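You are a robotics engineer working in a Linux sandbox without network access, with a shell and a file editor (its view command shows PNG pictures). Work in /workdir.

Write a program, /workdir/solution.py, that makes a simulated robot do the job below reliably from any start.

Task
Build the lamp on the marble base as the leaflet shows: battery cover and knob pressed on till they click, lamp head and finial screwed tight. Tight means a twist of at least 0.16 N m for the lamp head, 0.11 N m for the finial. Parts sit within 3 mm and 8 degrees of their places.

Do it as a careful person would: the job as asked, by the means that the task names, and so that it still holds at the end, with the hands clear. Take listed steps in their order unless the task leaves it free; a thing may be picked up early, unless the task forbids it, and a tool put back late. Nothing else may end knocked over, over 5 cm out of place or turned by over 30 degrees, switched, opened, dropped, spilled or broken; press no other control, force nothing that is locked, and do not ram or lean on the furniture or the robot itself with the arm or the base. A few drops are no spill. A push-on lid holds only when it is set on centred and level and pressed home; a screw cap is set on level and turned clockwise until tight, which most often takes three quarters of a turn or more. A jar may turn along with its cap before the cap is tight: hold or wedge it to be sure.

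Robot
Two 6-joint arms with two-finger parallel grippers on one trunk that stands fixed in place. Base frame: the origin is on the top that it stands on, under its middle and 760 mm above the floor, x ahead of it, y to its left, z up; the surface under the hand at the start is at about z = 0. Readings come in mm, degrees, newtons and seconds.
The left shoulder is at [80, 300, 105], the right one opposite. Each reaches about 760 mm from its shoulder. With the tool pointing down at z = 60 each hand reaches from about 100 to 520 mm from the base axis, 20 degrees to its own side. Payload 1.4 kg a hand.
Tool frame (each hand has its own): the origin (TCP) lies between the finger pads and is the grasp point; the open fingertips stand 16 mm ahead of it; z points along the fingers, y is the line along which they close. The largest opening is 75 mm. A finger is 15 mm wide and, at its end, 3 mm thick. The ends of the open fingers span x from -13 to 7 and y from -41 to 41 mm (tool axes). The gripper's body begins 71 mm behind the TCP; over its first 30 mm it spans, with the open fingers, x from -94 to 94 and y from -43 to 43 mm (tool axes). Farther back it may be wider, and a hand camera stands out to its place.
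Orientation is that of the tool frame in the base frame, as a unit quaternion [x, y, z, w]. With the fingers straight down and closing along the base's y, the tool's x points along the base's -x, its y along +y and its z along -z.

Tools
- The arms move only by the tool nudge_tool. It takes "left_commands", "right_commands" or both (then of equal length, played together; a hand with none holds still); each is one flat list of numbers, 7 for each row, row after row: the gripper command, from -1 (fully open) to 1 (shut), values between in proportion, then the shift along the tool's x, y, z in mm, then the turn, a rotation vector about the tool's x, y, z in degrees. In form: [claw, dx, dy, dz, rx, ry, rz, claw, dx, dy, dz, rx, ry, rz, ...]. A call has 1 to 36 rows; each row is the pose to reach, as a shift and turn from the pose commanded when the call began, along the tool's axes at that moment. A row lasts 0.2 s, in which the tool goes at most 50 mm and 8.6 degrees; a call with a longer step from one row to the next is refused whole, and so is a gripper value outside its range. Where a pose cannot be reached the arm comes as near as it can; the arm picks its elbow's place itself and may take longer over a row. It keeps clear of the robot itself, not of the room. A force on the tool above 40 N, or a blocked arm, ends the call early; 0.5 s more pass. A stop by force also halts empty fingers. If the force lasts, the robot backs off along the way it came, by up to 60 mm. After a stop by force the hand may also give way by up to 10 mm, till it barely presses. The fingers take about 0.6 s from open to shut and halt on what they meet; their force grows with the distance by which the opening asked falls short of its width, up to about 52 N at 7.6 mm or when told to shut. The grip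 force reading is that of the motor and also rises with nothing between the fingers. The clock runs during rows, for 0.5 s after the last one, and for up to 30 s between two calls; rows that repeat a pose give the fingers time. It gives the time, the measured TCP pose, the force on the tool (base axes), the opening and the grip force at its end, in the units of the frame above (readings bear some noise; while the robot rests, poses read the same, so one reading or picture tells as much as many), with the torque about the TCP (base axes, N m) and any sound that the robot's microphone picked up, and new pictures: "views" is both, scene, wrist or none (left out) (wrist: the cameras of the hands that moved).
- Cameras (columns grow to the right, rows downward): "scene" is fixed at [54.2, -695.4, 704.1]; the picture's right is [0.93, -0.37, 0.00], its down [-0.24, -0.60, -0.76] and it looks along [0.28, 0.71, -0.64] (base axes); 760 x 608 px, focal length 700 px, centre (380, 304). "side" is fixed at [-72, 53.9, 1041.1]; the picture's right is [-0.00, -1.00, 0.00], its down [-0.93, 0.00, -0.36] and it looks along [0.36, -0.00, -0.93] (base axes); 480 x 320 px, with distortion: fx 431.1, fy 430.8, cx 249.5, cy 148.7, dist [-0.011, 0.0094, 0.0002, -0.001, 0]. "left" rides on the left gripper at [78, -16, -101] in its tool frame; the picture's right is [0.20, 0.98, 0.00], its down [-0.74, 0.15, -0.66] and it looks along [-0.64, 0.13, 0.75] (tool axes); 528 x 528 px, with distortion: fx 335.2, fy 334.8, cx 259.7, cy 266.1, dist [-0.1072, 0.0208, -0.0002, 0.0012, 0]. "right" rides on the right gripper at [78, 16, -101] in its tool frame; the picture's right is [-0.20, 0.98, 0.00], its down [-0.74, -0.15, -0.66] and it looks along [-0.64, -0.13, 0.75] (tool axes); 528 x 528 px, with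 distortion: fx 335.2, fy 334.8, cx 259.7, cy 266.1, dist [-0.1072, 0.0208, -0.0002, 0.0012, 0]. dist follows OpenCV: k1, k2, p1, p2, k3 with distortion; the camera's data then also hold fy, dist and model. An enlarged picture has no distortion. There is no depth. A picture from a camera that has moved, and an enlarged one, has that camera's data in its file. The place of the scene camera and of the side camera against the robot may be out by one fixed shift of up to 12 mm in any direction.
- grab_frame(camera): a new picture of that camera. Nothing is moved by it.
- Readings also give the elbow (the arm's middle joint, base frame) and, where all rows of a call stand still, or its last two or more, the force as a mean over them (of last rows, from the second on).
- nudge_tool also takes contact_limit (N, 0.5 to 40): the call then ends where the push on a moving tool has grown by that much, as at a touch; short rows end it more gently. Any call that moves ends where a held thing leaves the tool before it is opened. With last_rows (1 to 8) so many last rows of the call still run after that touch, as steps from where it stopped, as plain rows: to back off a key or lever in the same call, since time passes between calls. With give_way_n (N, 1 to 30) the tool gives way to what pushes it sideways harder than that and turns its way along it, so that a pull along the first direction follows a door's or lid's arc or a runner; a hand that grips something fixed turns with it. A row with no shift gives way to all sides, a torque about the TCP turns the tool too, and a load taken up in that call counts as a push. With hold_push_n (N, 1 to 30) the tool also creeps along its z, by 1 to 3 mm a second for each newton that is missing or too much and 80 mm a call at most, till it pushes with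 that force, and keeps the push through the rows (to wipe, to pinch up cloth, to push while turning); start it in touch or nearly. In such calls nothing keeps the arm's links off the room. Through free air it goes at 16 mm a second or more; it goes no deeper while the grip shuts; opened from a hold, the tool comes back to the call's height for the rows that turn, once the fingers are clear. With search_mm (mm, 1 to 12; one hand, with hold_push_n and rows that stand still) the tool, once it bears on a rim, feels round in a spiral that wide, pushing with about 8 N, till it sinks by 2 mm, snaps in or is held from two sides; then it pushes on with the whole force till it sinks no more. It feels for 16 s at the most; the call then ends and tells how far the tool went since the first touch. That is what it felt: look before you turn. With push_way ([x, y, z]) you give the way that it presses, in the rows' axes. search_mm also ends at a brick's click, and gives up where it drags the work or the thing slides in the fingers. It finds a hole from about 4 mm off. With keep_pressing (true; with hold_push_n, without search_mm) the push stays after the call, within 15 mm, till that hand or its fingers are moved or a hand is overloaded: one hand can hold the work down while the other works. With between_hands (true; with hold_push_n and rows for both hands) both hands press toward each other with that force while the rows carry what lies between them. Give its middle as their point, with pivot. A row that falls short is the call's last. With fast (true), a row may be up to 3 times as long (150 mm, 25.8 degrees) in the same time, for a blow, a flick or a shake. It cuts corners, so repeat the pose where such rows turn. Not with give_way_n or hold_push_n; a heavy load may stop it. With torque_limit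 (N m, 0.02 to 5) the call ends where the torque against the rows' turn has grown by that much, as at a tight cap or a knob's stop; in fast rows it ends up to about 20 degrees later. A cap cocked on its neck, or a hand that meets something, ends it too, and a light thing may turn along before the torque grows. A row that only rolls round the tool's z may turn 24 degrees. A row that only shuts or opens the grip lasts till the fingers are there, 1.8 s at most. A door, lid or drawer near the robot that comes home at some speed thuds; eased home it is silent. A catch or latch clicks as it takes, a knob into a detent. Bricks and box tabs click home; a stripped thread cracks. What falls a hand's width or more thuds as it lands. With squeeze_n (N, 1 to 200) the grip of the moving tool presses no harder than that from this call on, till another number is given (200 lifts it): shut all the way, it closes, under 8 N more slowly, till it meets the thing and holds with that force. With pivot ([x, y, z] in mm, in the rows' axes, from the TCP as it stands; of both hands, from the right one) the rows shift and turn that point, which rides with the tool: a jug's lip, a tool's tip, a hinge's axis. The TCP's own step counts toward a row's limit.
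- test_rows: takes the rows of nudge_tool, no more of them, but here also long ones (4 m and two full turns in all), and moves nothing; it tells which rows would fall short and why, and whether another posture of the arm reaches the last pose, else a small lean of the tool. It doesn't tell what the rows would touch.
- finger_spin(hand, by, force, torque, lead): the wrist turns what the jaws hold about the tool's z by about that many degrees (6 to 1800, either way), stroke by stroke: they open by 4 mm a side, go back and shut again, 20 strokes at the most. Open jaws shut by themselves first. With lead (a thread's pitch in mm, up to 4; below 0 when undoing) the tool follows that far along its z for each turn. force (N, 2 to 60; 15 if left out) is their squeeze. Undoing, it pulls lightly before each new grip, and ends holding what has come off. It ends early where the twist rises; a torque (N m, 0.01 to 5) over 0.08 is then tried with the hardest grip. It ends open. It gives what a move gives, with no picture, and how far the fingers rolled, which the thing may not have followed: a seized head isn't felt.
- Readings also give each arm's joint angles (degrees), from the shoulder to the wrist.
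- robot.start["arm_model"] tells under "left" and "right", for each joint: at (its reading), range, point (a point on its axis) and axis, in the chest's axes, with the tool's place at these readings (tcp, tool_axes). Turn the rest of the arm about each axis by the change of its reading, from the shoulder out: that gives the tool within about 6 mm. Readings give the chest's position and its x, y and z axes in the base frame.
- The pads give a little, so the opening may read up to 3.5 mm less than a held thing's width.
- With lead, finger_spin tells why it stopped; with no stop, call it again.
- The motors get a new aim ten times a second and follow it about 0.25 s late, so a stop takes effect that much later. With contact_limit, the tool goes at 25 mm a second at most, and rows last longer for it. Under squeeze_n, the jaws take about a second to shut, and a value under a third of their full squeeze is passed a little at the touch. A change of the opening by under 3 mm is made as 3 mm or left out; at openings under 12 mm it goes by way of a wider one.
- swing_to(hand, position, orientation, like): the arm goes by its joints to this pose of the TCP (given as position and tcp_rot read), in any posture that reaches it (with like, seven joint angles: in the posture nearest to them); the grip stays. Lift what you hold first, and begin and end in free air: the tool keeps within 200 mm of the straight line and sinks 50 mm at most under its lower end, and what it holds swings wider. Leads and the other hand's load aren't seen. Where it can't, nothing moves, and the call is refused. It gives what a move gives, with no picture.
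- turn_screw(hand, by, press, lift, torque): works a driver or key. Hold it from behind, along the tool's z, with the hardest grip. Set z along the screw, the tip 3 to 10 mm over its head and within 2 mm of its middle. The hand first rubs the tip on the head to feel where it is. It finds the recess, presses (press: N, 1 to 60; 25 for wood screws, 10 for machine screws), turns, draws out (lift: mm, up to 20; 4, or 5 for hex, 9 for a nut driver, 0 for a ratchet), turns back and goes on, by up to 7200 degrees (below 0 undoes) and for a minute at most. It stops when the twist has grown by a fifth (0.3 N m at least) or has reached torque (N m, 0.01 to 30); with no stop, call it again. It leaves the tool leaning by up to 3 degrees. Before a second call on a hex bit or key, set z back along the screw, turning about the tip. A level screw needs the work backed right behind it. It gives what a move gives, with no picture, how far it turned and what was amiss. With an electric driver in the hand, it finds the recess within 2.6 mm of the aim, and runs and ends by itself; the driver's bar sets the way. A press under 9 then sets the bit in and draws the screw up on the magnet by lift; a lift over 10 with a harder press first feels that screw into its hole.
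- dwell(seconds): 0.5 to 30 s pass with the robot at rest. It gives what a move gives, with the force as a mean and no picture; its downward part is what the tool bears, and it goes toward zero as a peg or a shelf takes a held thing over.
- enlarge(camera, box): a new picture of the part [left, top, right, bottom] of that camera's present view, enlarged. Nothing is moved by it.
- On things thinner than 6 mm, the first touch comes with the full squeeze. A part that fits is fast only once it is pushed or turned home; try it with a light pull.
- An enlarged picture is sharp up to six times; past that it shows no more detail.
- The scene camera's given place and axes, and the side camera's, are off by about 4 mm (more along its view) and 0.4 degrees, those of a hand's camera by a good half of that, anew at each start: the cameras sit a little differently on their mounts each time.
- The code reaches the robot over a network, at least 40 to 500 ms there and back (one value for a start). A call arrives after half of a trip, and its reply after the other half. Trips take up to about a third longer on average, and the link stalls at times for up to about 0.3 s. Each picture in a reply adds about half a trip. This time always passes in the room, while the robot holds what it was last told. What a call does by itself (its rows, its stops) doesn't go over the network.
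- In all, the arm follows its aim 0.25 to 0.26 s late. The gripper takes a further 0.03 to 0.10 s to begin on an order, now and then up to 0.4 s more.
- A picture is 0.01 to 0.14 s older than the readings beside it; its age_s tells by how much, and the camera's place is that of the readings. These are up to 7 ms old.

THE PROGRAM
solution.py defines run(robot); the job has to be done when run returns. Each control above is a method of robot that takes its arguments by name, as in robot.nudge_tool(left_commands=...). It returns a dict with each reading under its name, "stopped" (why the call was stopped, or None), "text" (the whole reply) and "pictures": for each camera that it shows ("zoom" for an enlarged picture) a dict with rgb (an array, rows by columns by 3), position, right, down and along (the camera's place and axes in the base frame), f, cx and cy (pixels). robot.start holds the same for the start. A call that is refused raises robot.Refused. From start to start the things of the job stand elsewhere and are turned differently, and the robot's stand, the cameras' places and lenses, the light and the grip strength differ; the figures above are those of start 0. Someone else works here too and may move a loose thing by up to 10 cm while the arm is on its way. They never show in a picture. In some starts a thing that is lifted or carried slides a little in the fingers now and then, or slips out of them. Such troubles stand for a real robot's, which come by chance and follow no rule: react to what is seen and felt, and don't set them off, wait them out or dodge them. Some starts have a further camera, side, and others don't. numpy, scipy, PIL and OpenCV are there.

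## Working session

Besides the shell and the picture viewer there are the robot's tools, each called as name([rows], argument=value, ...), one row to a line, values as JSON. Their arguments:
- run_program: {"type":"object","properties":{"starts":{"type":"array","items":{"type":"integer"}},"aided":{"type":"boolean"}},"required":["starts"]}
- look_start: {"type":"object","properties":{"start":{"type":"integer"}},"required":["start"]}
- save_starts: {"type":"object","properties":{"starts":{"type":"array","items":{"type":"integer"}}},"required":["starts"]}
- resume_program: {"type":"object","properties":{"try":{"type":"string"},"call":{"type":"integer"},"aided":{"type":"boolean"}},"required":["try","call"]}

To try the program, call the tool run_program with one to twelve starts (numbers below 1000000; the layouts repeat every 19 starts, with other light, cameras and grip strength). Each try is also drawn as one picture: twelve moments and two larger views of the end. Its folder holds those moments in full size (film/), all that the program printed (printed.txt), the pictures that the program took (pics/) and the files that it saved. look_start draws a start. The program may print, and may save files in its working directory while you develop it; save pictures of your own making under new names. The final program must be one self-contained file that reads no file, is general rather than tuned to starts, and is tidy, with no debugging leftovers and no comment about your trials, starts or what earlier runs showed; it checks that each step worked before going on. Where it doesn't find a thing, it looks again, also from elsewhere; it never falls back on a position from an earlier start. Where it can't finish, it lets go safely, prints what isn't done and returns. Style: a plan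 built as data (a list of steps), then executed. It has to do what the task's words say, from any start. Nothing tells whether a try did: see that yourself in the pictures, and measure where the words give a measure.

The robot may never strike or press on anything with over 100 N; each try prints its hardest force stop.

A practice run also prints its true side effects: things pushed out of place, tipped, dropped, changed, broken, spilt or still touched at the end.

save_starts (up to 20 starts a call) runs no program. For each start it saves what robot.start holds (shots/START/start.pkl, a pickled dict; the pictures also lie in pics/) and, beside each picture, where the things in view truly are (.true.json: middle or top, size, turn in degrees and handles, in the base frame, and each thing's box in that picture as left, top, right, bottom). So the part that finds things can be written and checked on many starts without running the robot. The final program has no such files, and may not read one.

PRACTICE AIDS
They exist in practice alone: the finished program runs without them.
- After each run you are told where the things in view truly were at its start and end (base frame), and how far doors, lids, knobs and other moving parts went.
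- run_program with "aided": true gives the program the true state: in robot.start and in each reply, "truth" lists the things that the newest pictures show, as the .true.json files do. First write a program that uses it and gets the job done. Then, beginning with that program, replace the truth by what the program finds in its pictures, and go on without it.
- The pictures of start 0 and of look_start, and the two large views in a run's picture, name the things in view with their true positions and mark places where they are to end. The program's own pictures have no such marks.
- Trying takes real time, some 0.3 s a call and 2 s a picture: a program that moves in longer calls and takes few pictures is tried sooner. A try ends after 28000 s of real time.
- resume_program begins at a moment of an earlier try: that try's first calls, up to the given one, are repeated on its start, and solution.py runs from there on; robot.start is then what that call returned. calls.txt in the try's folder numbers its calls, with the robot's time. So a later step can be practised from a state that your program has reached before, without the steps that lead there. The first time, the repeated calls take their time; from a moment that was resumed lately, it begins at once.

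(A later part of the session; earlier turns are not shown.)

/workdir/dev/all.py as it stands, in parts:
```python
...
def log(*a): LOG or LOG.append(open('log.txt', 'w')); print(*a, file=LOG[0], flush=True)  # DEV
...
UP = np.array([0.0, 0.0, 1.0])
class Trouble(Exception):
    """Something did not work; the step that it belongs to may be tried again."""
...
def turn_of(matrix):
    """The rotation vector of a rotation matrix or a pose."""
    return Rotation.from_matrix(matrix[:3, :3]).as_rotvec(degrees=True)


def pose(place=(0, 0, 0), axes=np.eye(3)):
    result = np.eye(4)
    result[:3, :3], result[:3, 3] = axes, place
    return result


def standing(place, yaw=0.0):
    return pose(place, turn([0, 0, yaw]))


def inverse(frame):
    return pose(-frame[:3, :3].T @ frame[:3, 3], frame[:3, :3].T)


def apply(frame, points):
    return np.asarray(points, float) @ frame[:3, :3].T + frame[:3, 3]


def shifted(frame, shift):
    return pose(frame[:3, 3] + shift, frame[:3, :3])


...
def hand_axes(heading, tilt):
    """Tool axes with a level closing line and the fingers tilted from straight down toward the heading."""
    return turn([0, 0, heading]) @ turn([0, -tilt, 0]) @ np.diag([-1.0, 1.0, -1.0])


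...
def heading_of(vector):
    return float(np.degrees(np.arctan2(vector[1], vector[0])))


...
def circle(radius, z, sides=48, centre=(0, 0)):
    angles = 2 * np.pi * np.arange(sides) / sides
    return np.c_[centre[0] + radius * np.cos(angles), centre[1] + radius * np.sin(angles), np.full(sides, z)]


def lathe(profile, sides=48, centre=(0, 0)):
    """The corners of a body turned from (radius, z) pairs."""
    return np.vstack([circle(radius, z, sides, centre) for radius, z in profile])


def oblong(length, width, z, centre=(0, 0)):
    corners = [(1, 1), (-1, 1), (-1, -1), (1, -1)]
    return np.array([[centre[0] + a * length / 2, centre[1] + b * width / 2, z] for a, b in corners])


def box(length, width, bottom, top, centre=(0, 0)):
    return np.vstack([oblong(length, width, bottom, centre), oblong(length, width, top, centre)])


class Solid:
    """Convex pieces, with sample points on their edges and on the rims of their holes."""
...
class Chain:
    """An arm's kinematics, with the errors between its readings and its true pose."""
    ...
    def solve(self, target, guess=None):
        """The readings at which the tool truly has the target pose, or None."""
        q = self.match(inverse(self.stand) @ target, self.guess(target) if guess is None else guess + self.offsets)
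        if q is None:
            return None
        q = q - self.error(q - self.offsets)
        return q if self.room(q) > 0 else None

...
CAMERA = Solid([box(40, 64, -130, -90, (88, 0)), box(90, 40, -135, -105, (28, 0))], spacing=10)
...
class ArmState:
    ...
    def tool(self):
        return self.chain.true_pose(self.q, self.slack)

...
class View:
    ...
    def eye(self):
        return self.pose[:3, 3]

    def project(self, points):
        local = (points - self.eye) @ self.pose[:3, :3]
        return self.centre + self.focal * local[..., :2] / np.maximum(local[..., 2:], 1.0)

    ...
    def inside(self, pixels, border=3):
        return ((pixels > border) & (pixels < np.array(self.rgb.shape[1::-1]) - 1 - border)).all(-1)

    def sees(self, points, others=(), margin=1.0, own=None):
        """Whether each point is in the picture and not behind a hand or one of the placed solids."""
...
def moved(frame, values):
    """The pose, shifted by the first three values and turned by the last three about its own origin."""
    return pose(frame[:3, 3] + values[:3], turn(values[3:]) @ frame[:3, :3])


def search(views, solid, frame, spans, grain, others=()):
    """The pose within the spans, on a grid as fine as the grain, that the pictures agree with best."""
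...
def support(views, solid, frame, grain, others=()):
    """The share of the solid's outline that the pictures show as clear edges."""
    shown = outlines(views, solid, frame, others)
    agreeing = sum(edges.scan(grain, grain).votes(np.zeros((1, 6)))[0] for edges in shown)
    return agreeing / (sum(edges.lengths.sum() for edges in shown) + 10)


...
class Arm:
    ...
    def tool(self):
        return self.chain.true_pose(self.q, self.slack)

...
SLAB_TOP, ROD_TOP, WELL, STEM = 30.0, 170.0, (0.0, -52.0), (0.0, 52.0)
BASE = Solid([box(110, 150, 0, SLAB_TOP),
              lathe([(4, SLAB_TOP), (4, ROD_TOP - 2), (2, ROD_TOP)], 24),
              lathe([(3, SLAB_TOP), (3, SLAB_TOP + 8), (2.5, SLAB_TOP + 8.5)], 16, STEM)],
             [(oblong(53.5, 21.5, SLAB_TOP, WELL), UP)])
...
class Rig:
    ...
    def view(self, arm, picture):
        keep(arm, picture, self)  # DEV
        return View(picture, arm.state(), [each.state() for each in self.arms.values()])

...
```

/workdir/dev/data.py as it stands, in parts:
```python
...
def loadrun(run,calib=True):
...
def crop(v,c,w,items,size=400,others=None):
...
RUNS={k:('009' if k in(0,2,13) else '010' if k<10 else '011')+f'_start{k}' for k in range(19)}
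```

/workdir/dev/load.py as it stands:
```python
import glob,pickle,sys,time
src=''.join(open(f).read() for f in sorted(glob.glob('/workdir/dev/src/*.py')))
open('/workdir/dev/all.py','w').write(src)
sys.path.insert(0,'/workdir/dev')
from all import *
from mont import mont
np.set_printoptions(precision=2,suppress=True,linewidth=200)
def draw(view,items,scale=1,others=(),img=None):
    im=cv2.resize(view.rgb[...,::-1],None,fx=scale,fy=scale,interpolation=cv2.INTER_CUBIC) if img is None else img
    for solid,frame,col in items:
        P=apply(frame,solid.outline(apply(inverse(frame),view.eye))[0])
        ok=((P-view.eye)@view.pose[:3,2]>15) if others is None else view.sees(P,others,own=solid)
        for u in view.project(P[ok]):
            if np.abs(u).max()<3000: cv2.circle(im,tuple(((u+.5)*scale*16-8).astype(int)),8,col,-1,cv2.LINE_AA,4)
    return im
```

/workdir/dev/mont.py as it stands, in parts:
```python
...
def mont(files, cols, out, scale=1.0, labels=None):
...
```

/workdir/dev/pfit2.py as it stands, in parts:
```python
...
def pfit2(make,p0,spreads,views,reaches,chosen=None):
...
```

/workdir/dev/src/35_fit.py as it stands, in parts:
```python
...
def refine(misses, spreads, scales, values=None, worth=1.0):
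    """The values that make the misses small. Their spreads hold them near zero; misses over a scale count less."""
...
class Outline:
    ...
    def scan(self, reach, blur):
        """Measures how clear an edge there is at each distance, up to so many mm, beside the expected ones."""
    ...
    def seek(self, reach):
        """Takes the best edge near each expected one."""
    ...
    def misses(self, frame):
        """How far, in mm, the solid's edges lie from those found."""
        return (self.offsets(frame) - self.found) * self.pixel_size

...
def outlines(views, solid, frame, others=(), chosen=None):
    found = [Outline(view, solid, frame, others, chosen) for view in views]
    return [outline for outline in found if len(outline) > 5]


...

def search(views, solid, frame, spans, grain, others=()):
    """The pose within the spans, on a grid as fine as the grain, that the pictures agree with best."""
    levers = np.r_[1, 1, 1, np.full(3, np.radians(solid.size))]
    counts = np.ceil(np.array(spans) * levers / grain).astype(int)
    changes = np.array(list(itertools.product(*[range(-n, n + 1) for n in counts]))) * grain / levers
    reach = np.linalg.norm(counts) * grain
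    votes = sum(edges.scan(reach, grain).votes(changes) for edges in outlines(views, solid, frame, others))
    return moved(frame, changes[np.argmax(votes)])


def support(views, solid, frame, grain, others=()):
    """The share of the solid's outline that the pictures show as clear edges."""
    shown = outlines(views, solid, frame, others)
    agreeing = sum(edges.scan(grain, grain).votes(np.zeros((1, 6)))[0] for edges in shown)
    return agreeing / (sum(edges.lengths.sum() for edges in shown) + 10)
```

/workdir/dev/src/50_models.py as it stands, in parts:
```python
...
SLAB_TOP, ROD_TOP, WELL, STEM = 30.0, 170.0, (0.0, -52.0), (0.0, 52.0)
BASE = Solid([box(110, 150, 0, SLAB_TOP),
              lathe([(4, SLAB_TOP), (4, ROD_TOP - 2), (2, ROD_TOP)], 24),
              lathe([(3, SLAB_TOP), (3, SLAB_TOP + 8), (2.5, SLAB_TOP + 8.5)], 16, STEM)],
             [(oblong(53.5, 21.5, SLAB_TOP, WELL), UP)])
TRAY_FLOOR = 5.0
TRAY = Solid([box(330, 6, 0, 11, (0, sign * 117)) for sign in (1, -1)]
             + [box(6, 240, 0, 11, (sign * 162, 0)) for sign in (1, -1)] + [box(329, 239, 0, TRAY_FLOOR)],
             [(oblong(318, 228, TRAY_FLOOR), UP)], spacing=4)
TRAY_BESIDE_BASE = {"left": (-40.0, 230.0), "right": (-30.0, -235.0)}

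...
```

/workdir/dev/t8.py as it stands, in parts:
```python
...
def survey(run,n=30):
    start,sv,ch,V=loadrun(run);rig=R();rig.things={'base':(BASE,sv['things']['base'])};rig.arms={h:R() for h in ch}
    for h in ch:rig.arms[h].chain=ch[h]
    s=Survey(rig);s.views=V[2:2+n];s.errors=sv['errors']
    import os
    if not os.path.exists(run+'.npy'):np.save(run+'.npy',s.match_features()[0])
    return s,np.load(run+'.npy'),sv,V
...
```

View /workdir/dev/m.png

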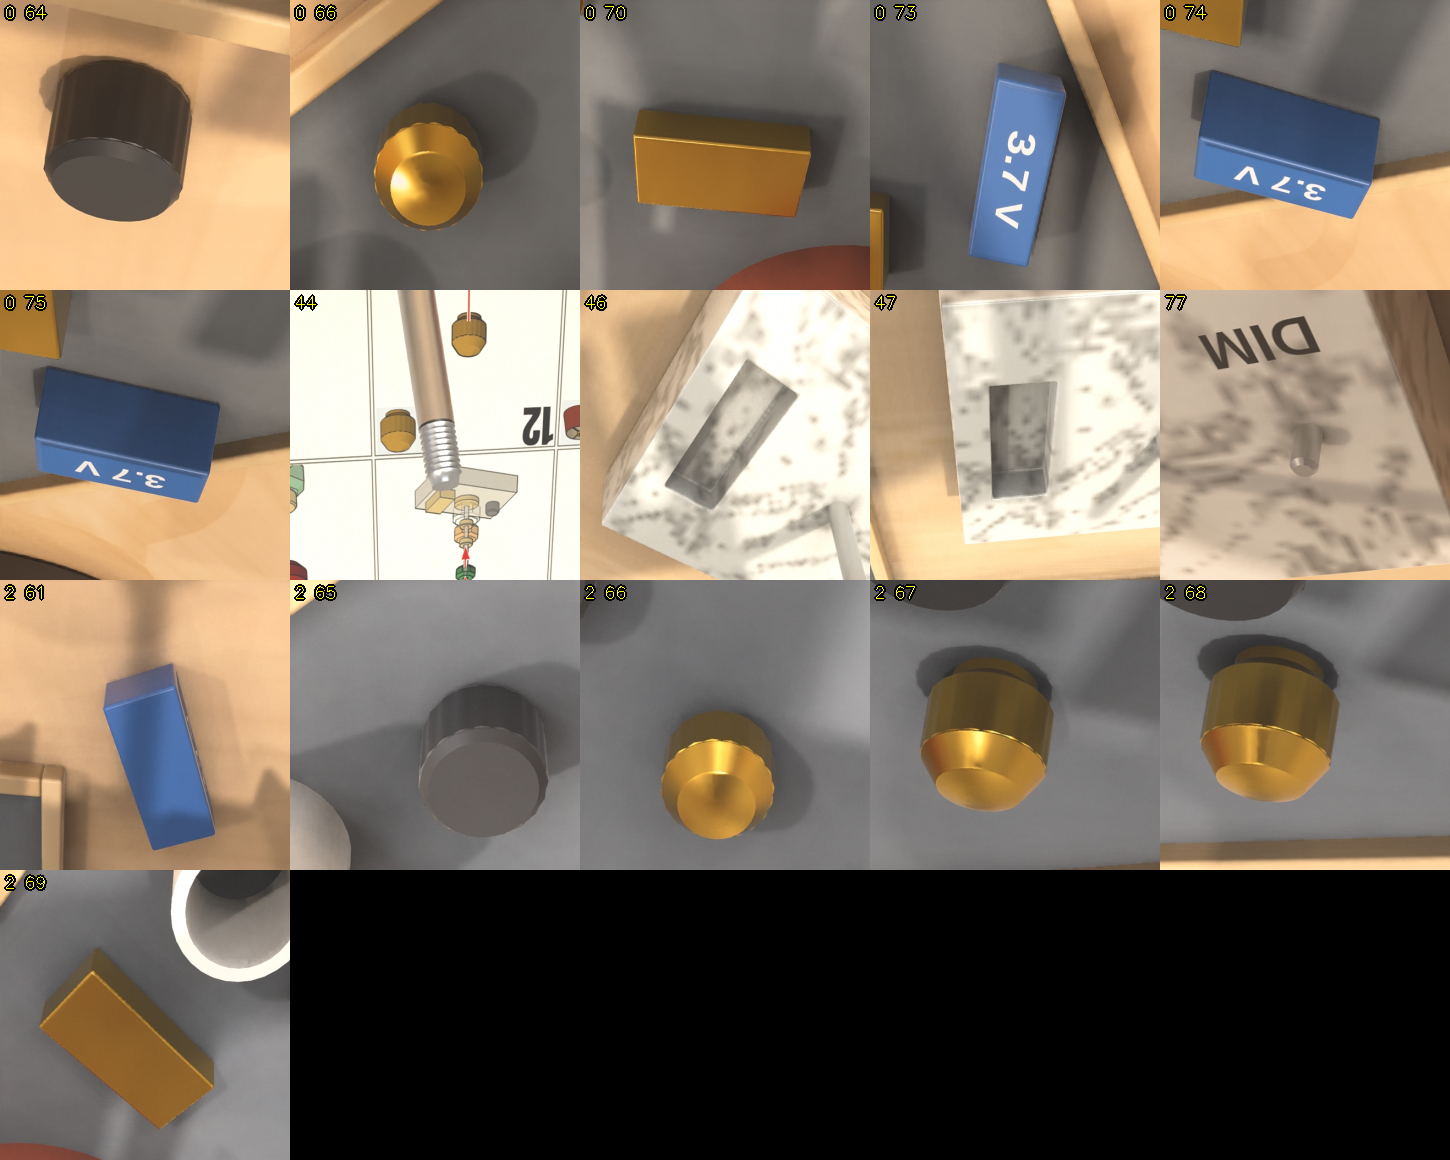

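```bash
cd /workdir/dev && cat > t13.py <<'EOF'
from pfit2 import *
ims=[]
start,sv,ch,V=loadrun('009_start2')
f=lambda p:Solid([lathe([(p[0],0),(p[0],p[1])]),lathe([(p[2],p[1]),(p[2],p[3]),(p[4],p[5]),(.5,p[6])])],(),1)
p0=[8,4,11.4,15,7,21,23];vs=[V[i] for i in(66,67,68)];S=f(p0);F=standing([246,331,5])
near=[v for v in V[2:32] if v.sees(F[None,:3,3],margin=20)[0]]
F=max([search(near,S,shifted(F,[x,y,0]),[5,5,0,0,0,0],1.5) for x in(0,8) for y in(-6,0)],key=lambda F:support(near,S,F,1.5));F=search(vs,S,F,[3,3,2,0,0,0],.7)
p=pfit2(lambda p:(f(p[6:]),moved(F,p[:6])),[0]*6+p0,[3,3,1,0,0,0]+[1]*7,vs,[2,1.5,1,1,.7,.5,.5]);print(F[:3,3])
ims+=[draw(v,[(f(p[6:]),moved(F,p[:6]),G)]) for v in vs[1:]]
start,sv,ch,V=loadrun('009_start0');B=sv['things']['base']
for i in(46,47):
    v=V[i];F=search([v],BASE,B,[2,2,0,0,0,0],.3);im=draw(v,[(BASE,F,G)])
    for d,c in((10,(0,0,255)),(12,(255,0,0)),(14,(255,0,255))):
        for u in v.project(apply(F,oblong(53.5,21.5,30-d,WELL))):cv2.circle(im,tuple(u.round().astype(int)),2,c,-1)
    ims.append(im)
for i in(44,45):
    v=V[i];F=search([v],BASE,B,[2,2,2,0,0,0],.3);ims.append(crop(v,apply(F,[0,0,160]),30,[(BASE,F,G)],528));print((F-B)[:3,3])
mont(ims,3,'m.png',1)
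EOF
python3 t13.py
```

```text
   n 635 med 0.061 pose [ 0.43 -0.03 -0.99  0.    0.    0.  ] dims [ 8.11  5.1  11.75 15.75  8.04 21.17 23.  ] shift 0.13
[254.7 333.2   6.4]
[ 1.2 -0.3 -0.3]
[-0.3  2.1  1.8]
```

View /workdir/dev/m.png

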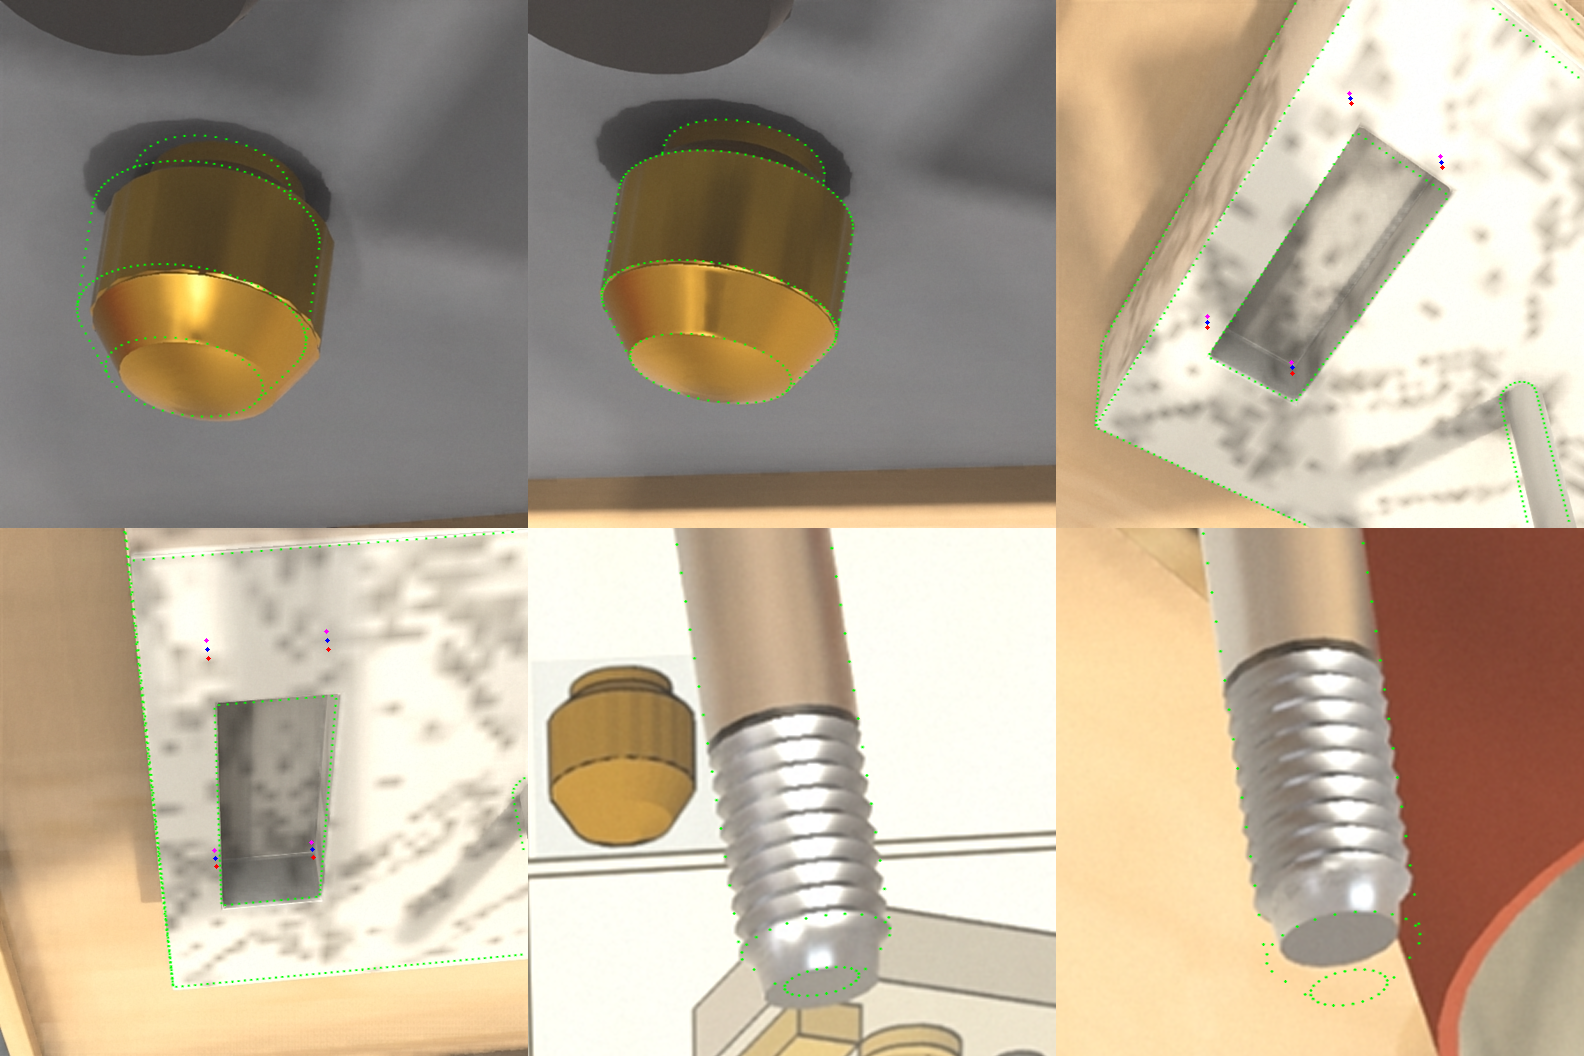

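```bash
cd /workdir/dev && python3 - <<'EOF'
import re
def sub(f,a,b):
    s=open(f).read();assert s.count(a)==1,(f,a,s.count(a));open(f,'w').write(s.replace(a,b))
sub('src/50_models.py',"lathe([(4, SLAB_TOP), (4, ROD_TOP - 2), (2, ROD_TOP)], 24),","lathe([(4, SLAB_TOP), (4, ROD_TOP - 2.3), (2.8, ROD_TOP)], 24),")
sub('src/50_models.py',"oblong(53.5, 21.5, SLAB_TOP, WELL)","oblong(54, 22, SLAB_TOP, WELL)")
sub('src/50_models.py','''TRAY = Solid([box(330, 6, 0, 11, (0, sign * 117)) for sign in (1, -1)]
             + [box(6, 240, 0, 11, (sign * 162, 0)) for sign in (1, -1)] + [box(329, 239, 0, TRAY_FLOOR)],
             [(oblong(318, 228, TRAY_FLOOR), UP)], spacing=4)
''','''RAILS = [box(330, 6, 0, 11, (0, 117)), box(330, 6, 0, 11, (0, -117)), box(6, 240, 0, 11, (162, 0)),
         box(6, 240, 0, 11, (-162, 0))]
TRAY = Solid(RAILS + [box(329, 239, 0, TRAY_FLOOR)], [(oblong(318, 228, TRAY_FLOOR), UP)], spacing=4)
TRAY_RIM = Solid(RAILS, spacing=4)
''')
# search along chosen axes, fit, anchor
s=open('src/35_fit.py').read()
i=s.index('def search(');j=s.index('def support(')
s=s[:i]+'''def search(views, solid, frame, spans, grain, others=(), axes=np.eye(3)):
    """The pose within the spans along the axes, on a grid as fine as the grain, that the pictures agree with best."""
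    levers = np.r_[1, 1, 1, np.full(3, np.radians(solid.size))]
    counts = np.ceil(np.array(spans) * levers / grain).astype(int)
    grid = np.array(list(itertools.product(*[range(-n, n + 1) for n in counts])))
    changes = (grid * grain / levers) @ np.kron(np.eye(2), axes.T)
    reach = np.linalg.norm(counts) * grain
    votes = sum(edges.scan(reach, grain).votes(changes) for edges in outlines(views, solid, frame, others))
    return moved(frame, changes[np.argmax(votes * (1 - 0.1 * (grid ** 2).sum(1) / (counts @ counts)))])


def fit(views, solid, guess, spreads, reaches, others=(), start=None, axes=np.eye(3)):
    """The pose that fits the edges in the pictures best, as far from the guess as the spreads along the axes allow."""
    start = guess if start is None else start
    spreads, along = np.maximum(spreads, 1e-3), np.kron(np.eye(2), axes)
    values = np.r_[(start - guess)[:3, 3], turn_of(start @ inverse(guess))] @ along
    for reach in reaches:
        found = [each.seek(reach) for each in outlines(views, solid, moved(guess, along @ values), others)]
        if not found:
            raise Trouble("a thing is not in the picture")
        values = refine(lambda values: np.concatenate([each.misses(moved(guess, along @ values)) for each in found]),
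                        spreads, [reach, reach / 3, reach / 5], values, 0.1 * np.concatenate([each.strength for each in found]))
    return moved(guess, along @ values)


def anchor(view, solid, frame, others=(), span=4.0):
    """Shifts a view's camera sideways till a solid whose place is known appears where it should."""
    axes = view.pose[:3, :3]
    start = search([view], solid, frame, [span, span, 0, 0, 0, 0], 0.5, others, axes)
    seen = fit([view], solid, frame, [3, 3, 0.7, 0, 0, 0], [1.0, 0.6], others, start, axes)
    view.pose = shifted(view.pose, (frame - seen)[:3, 3])
    log('    anchor', (seen - frame)[:3, 3] @ axes, 'support', round(support([view], solid, frame, 0.4, others), 2))  # DEV


'''+s[j:]
open('src/35_fit.py','w').write(s)
EOF
cat > src/52_parts.py <<'EOF'


# ---------------------------------------------------------------- the parts

PAD = np.array([0.0, 0.0, 9.0])
TIP_CORNERS = np.array([[6.5, 0, 16], [-5, 0, 16]])
ALL_ROUND = range(0, 360, 15)
FLATS = np.arange(22.5, 360, 45)


@dataclass(eq=False)
class Part:
    """A part's shape, upright on its own origin, and how it is held."""
    solid: Solid
    period: float       # the turn about its axis after which it is the same again; 0 if it is round
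    width: float        # between the fingers
    tips: float         # the height of the fingertips over its foot
    headings: object    # of the grips, in its own frame
    tilts: tuple        # of the grips, the best one first
    weight: float       # in N

    def grip(self, heading, tilt):
        """The tool's pose in the part's frame."""
        axes = hand_axes(heading, tilt)
        return pose((self.tips - ((TIP_CORNERS - PAD) @ axes[2]).min()) * UP, axes) @ pose(-PAD)


def drilled(profile, hole, sides=48):
    rims = [(circle(hole, profile[-1][1], sides), UP), (circle(hole, 0, sides), -UP)]
    return Solid([lathe(profile, sides)], rims, 1)


def chamfered(radius, height, chamfer, hole, sides=48):
    return drilled([(radius - chamfer, 0), (radius, chamfer), (radius, height - chamfer), (radius - chamfer, height)],
                   hole, sides)


def block(radius, height):
    return Part(chamfered(radius, height, 5, 5, 8), 45, 2 * radius * np.cos(np.pi / 8), 3, FLATS, STEEP, 0.0)


STEEP = (38, 33, 28)
GENTLE = (15, 22, 8, 30, 38)
RING = Part(chamfered(12, 10, 1, 5), 0, 24, 1.5, ALL_ROUND, STEEP, 0.0)
PARTS = {
    "battery pack": Part(Solid([box(52, 20, 0, 22)], (), 1), 180, 20, 13.5, (0, 180), GENTLE, 0.0),
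    "dimmer knob": Part(Solid([lathe([(12, 0), (12, 15.5), (10.5, 17)])], (), 1), 0, 24, 4, ALL_ROUND, GENTLE, 0.0),
    "battery cover": Part(Solid([box(61, 29, 0, 16)], (), 1), 180, 29, 4, (0, 180), GENTLE, 0.0),
    "column foot": Part(drilled([(22, 0), (22, 8), (17, 10), (11, 11.4), (5, 12)], 4.8), 0, 44, 1.5, ALL_ROUND, STEEP, 0.0),
    "clear block": block(26, 26),
    "amber block": block(23, 24),
    "green block": block(19, 20),
    "first ring": RING, "second ring": RING, "third ring": RING,
    "red bead": Part(chamfered(16, 18, 5, 4.8), 0, 32, 2.5, ALL_ROUND, STEEP, 0.0),
    "lamp head": Part(Solid([lathe([(20, 0), (20, 15.5)]), lathe([(14, 15.5), (14, 21.5)]),
                             lathe([(10.2, 21.5), (10.2, 61.5)]), lathe([(2.8, 61.5), (2.8, 82)], 24)],
                            [(circle(4.5, 0), -UP)], 1), 0, 40, 1.5, (180,), (80, 88, 72, 96), 0.0),
    "diffuser tube": Part(drilled([(19, 0), (19, 42)], 15.2), 0, 38, 4, ALL_ROUND, (40, 37), 0.0),
    "lampshade": Part(Solid([lathe([(75, 0), (58, 78)], 64), lathe([(12, 76), (12, 87)])],
                            [(circle(3.6, 87), UP), (circle(56, 78, 64), UP)]), 120, 24, 79.5, ALL_ROUND, (58, 54, 62), 0.0),
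    "finial": Part(Solid([lathe([(8, 0), (8, 5)]), lathe([(11.7, 5), (11.7, 15.7), (8, 21.2), (0.5, 23)])], (), 1),
                   0, 23.4, 5.5, ALL_ROUND, (42, 39), 0.0),
}
EOF
cat > t14.py <<'EOF'
from data import *
# reach at the rod for tilts/headings over all layouts
import collections
for side,name,z,tilts in(('right','column foot',175,(20,25,30,38)),('right','lamp head',175,(60,72,80,88,96,104)),('left','diffuser tube',250,(34,37,40,44)),('left','lampshade',255,(45,50,54,58,62,66)),('left','finial',249,(35,39,42,45,55,70))):
    print(name)
    R=collections.defaultdict(list)
    for k in(1,4,9,11,13,17):
        r=RUNS[k];st=pickle.load(open(f'../runs/{r}/start.pkl','rb'));b=pickle.load(open(f'../runs/{r}/survey.pkl','rb'))['things']['base']
        ch=Chain(st['arm_model'][side],pose(st['chest position']));be=heading_of(b[:3,3]-ch.points[0])
        for t in tilts:
            ok=[h for h in range(-120,121,10) if ch.solve(pose(b[:3,3]+z*UP)@PARTS[name].grip(be+h,t)) is not None]
            R[t].append((min(ok),max(ok)) if ok else None)
    for t in tilts:print('  ',t,R[t])
print(ch.limits)
EOF
python3 t14.py
```

```text
column foot
   20 [None, (-30, 30), None, None, (-50, 50), None]
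   25 [(-40, 40), (-50, 50), None, None, (-60, 60), None]
   30 [(-50, 50), (-60, 60), None, (-30, 30), (-60, 60), (-30, 30)]
   38 [(-60, 60), (-60, 60), (-30, 30), (-50, 50), (-60, 60), (-50, 50)]
lamp head
   60 [(-70, 70), (-70, 70), (-60, 60), (-60, 60), (-70, 70), (-60, 60)]
   72 [(-70, 70), (-70, 70), (-60, 60), (-60, 60), (-60, 60), (-60, 60)]
   80 [(-60, 60), (-60, 60), (-60, 60), (-70, 70), (-60, 60), (-70, 70)]
   88 [(-60, 60), (-60, 60), (-60, 60), (-60, 60), (-50, 50), (-60, 60)]
   96 [(-50, 50), (-50, 50), (-60, 60), (-50, 50), (-40, 40), (-60, 60)]
   104 [(-20, 20), (-10, 10), (-40, 40), (-30, 30), (-10, 10), (-30, 30)]
diffuser tube
   34 [(-40, 40), None, (-40, 40), (-10, 10), None, (-10, 10)]
   37 [(-40, 40), None, (-40, 40), (-20, 20), None, (-20, 20)]
   40 [(-50, 50), (-10, 10), (-50, 50), (-30, 30), None, (-30, 30)]
   44 [(-50, 50), (-30, 30), (-50, 50), (-40, 40), (-20, 20), (-40, 40)]
lampshade
   45 [(-20, 20), None, (-20, 20), None, None, None]
   50 [(-30, 30), None, (-30, 30), (-10, 10), None, (-10, 10)]
   54 [(-40, 40), (-10, 10), (-40, 40), (-30, 30), None, (-30, 30)]
   58 [(-40, 40), (-20, 20), (-40, 40), (-40, 40), (-20, 20), (-40, 40)]
   62 [(-50, 50), (-30, 30), (-50, 50), (-40, 40), (-30, 30), (-40, 40)]
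   66 [(-50, 50), (-40, 40), (-50, 50), (-50, 50), (-40, 40), (-50, 50)]
finial
   35 [(-40, 40), None, (-40, 40), (-20, 20), None, (-20, 20)]
   39 [(-40, 40), (0, 0), (-40, 40), (-30, 30), None, (-30, 30)]
   42 [(-50, 50), (-20, 20), (-50, 50), (-40, 40), (-10, 10), (-40, 40)]
   45 [(-50, 50), (-30, 30), (-50, 50), (-40, 40), (-20, 20), (-40, 40)]
   55 [(-50, 50), (-50, 50), (-50, 50), (-50, 50), (-40, 40), (-50, 50)]
   70 [(-60, 60), (-60, 60), (-60, 60), (-60, 60), (-60, 60), (-60, 60)]
[[-148.  173.]
 [ -88.  118.]
 [   2.  175.]
 [ -88.   88.]
 [   2.  178.]
 [-118.  118.]]
```

```bash
cd /workdir/dev && cat > t15.py <<'EOF'
from data import *
start,sv,ch,V=loadrun('010_start6')
ims=[]
for i,v in enumerate(V[2:],2):
    o=[s for s in v.states if s is not v.state][0];T=o.tool();c=apply(T,[70,0,-110])
    if v.inside(v.project(c),30) and (c-v.eye)@v.pose[:3,2]>0: print(i,np.linalg.norm(c-v.eye).round(),end='; ');ims.append(crop(v,c,220,[(CAMERA,T,G)],400))
print(len(ims))
import json
p=start['pictures']['scene'];print(p.keys())
if ims:mont(ims[:8],4,'m.png',1)
EOF
python3 t15.py; ls ../runs/010_start6/film | head -20
```

```text
0
dict_keys(['position', 'right', 'down', 'along', 'f', 'cx', 'cy', 'age_s', 'rgb'])
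00_0s.png
01_13s.png
02_19s.png
03_32s.png
04_44s.png
05_58s.png
06_92s.png
07_104s.png
08_119s.png
09_137s.png
10_144s.png
11_160s.png
```

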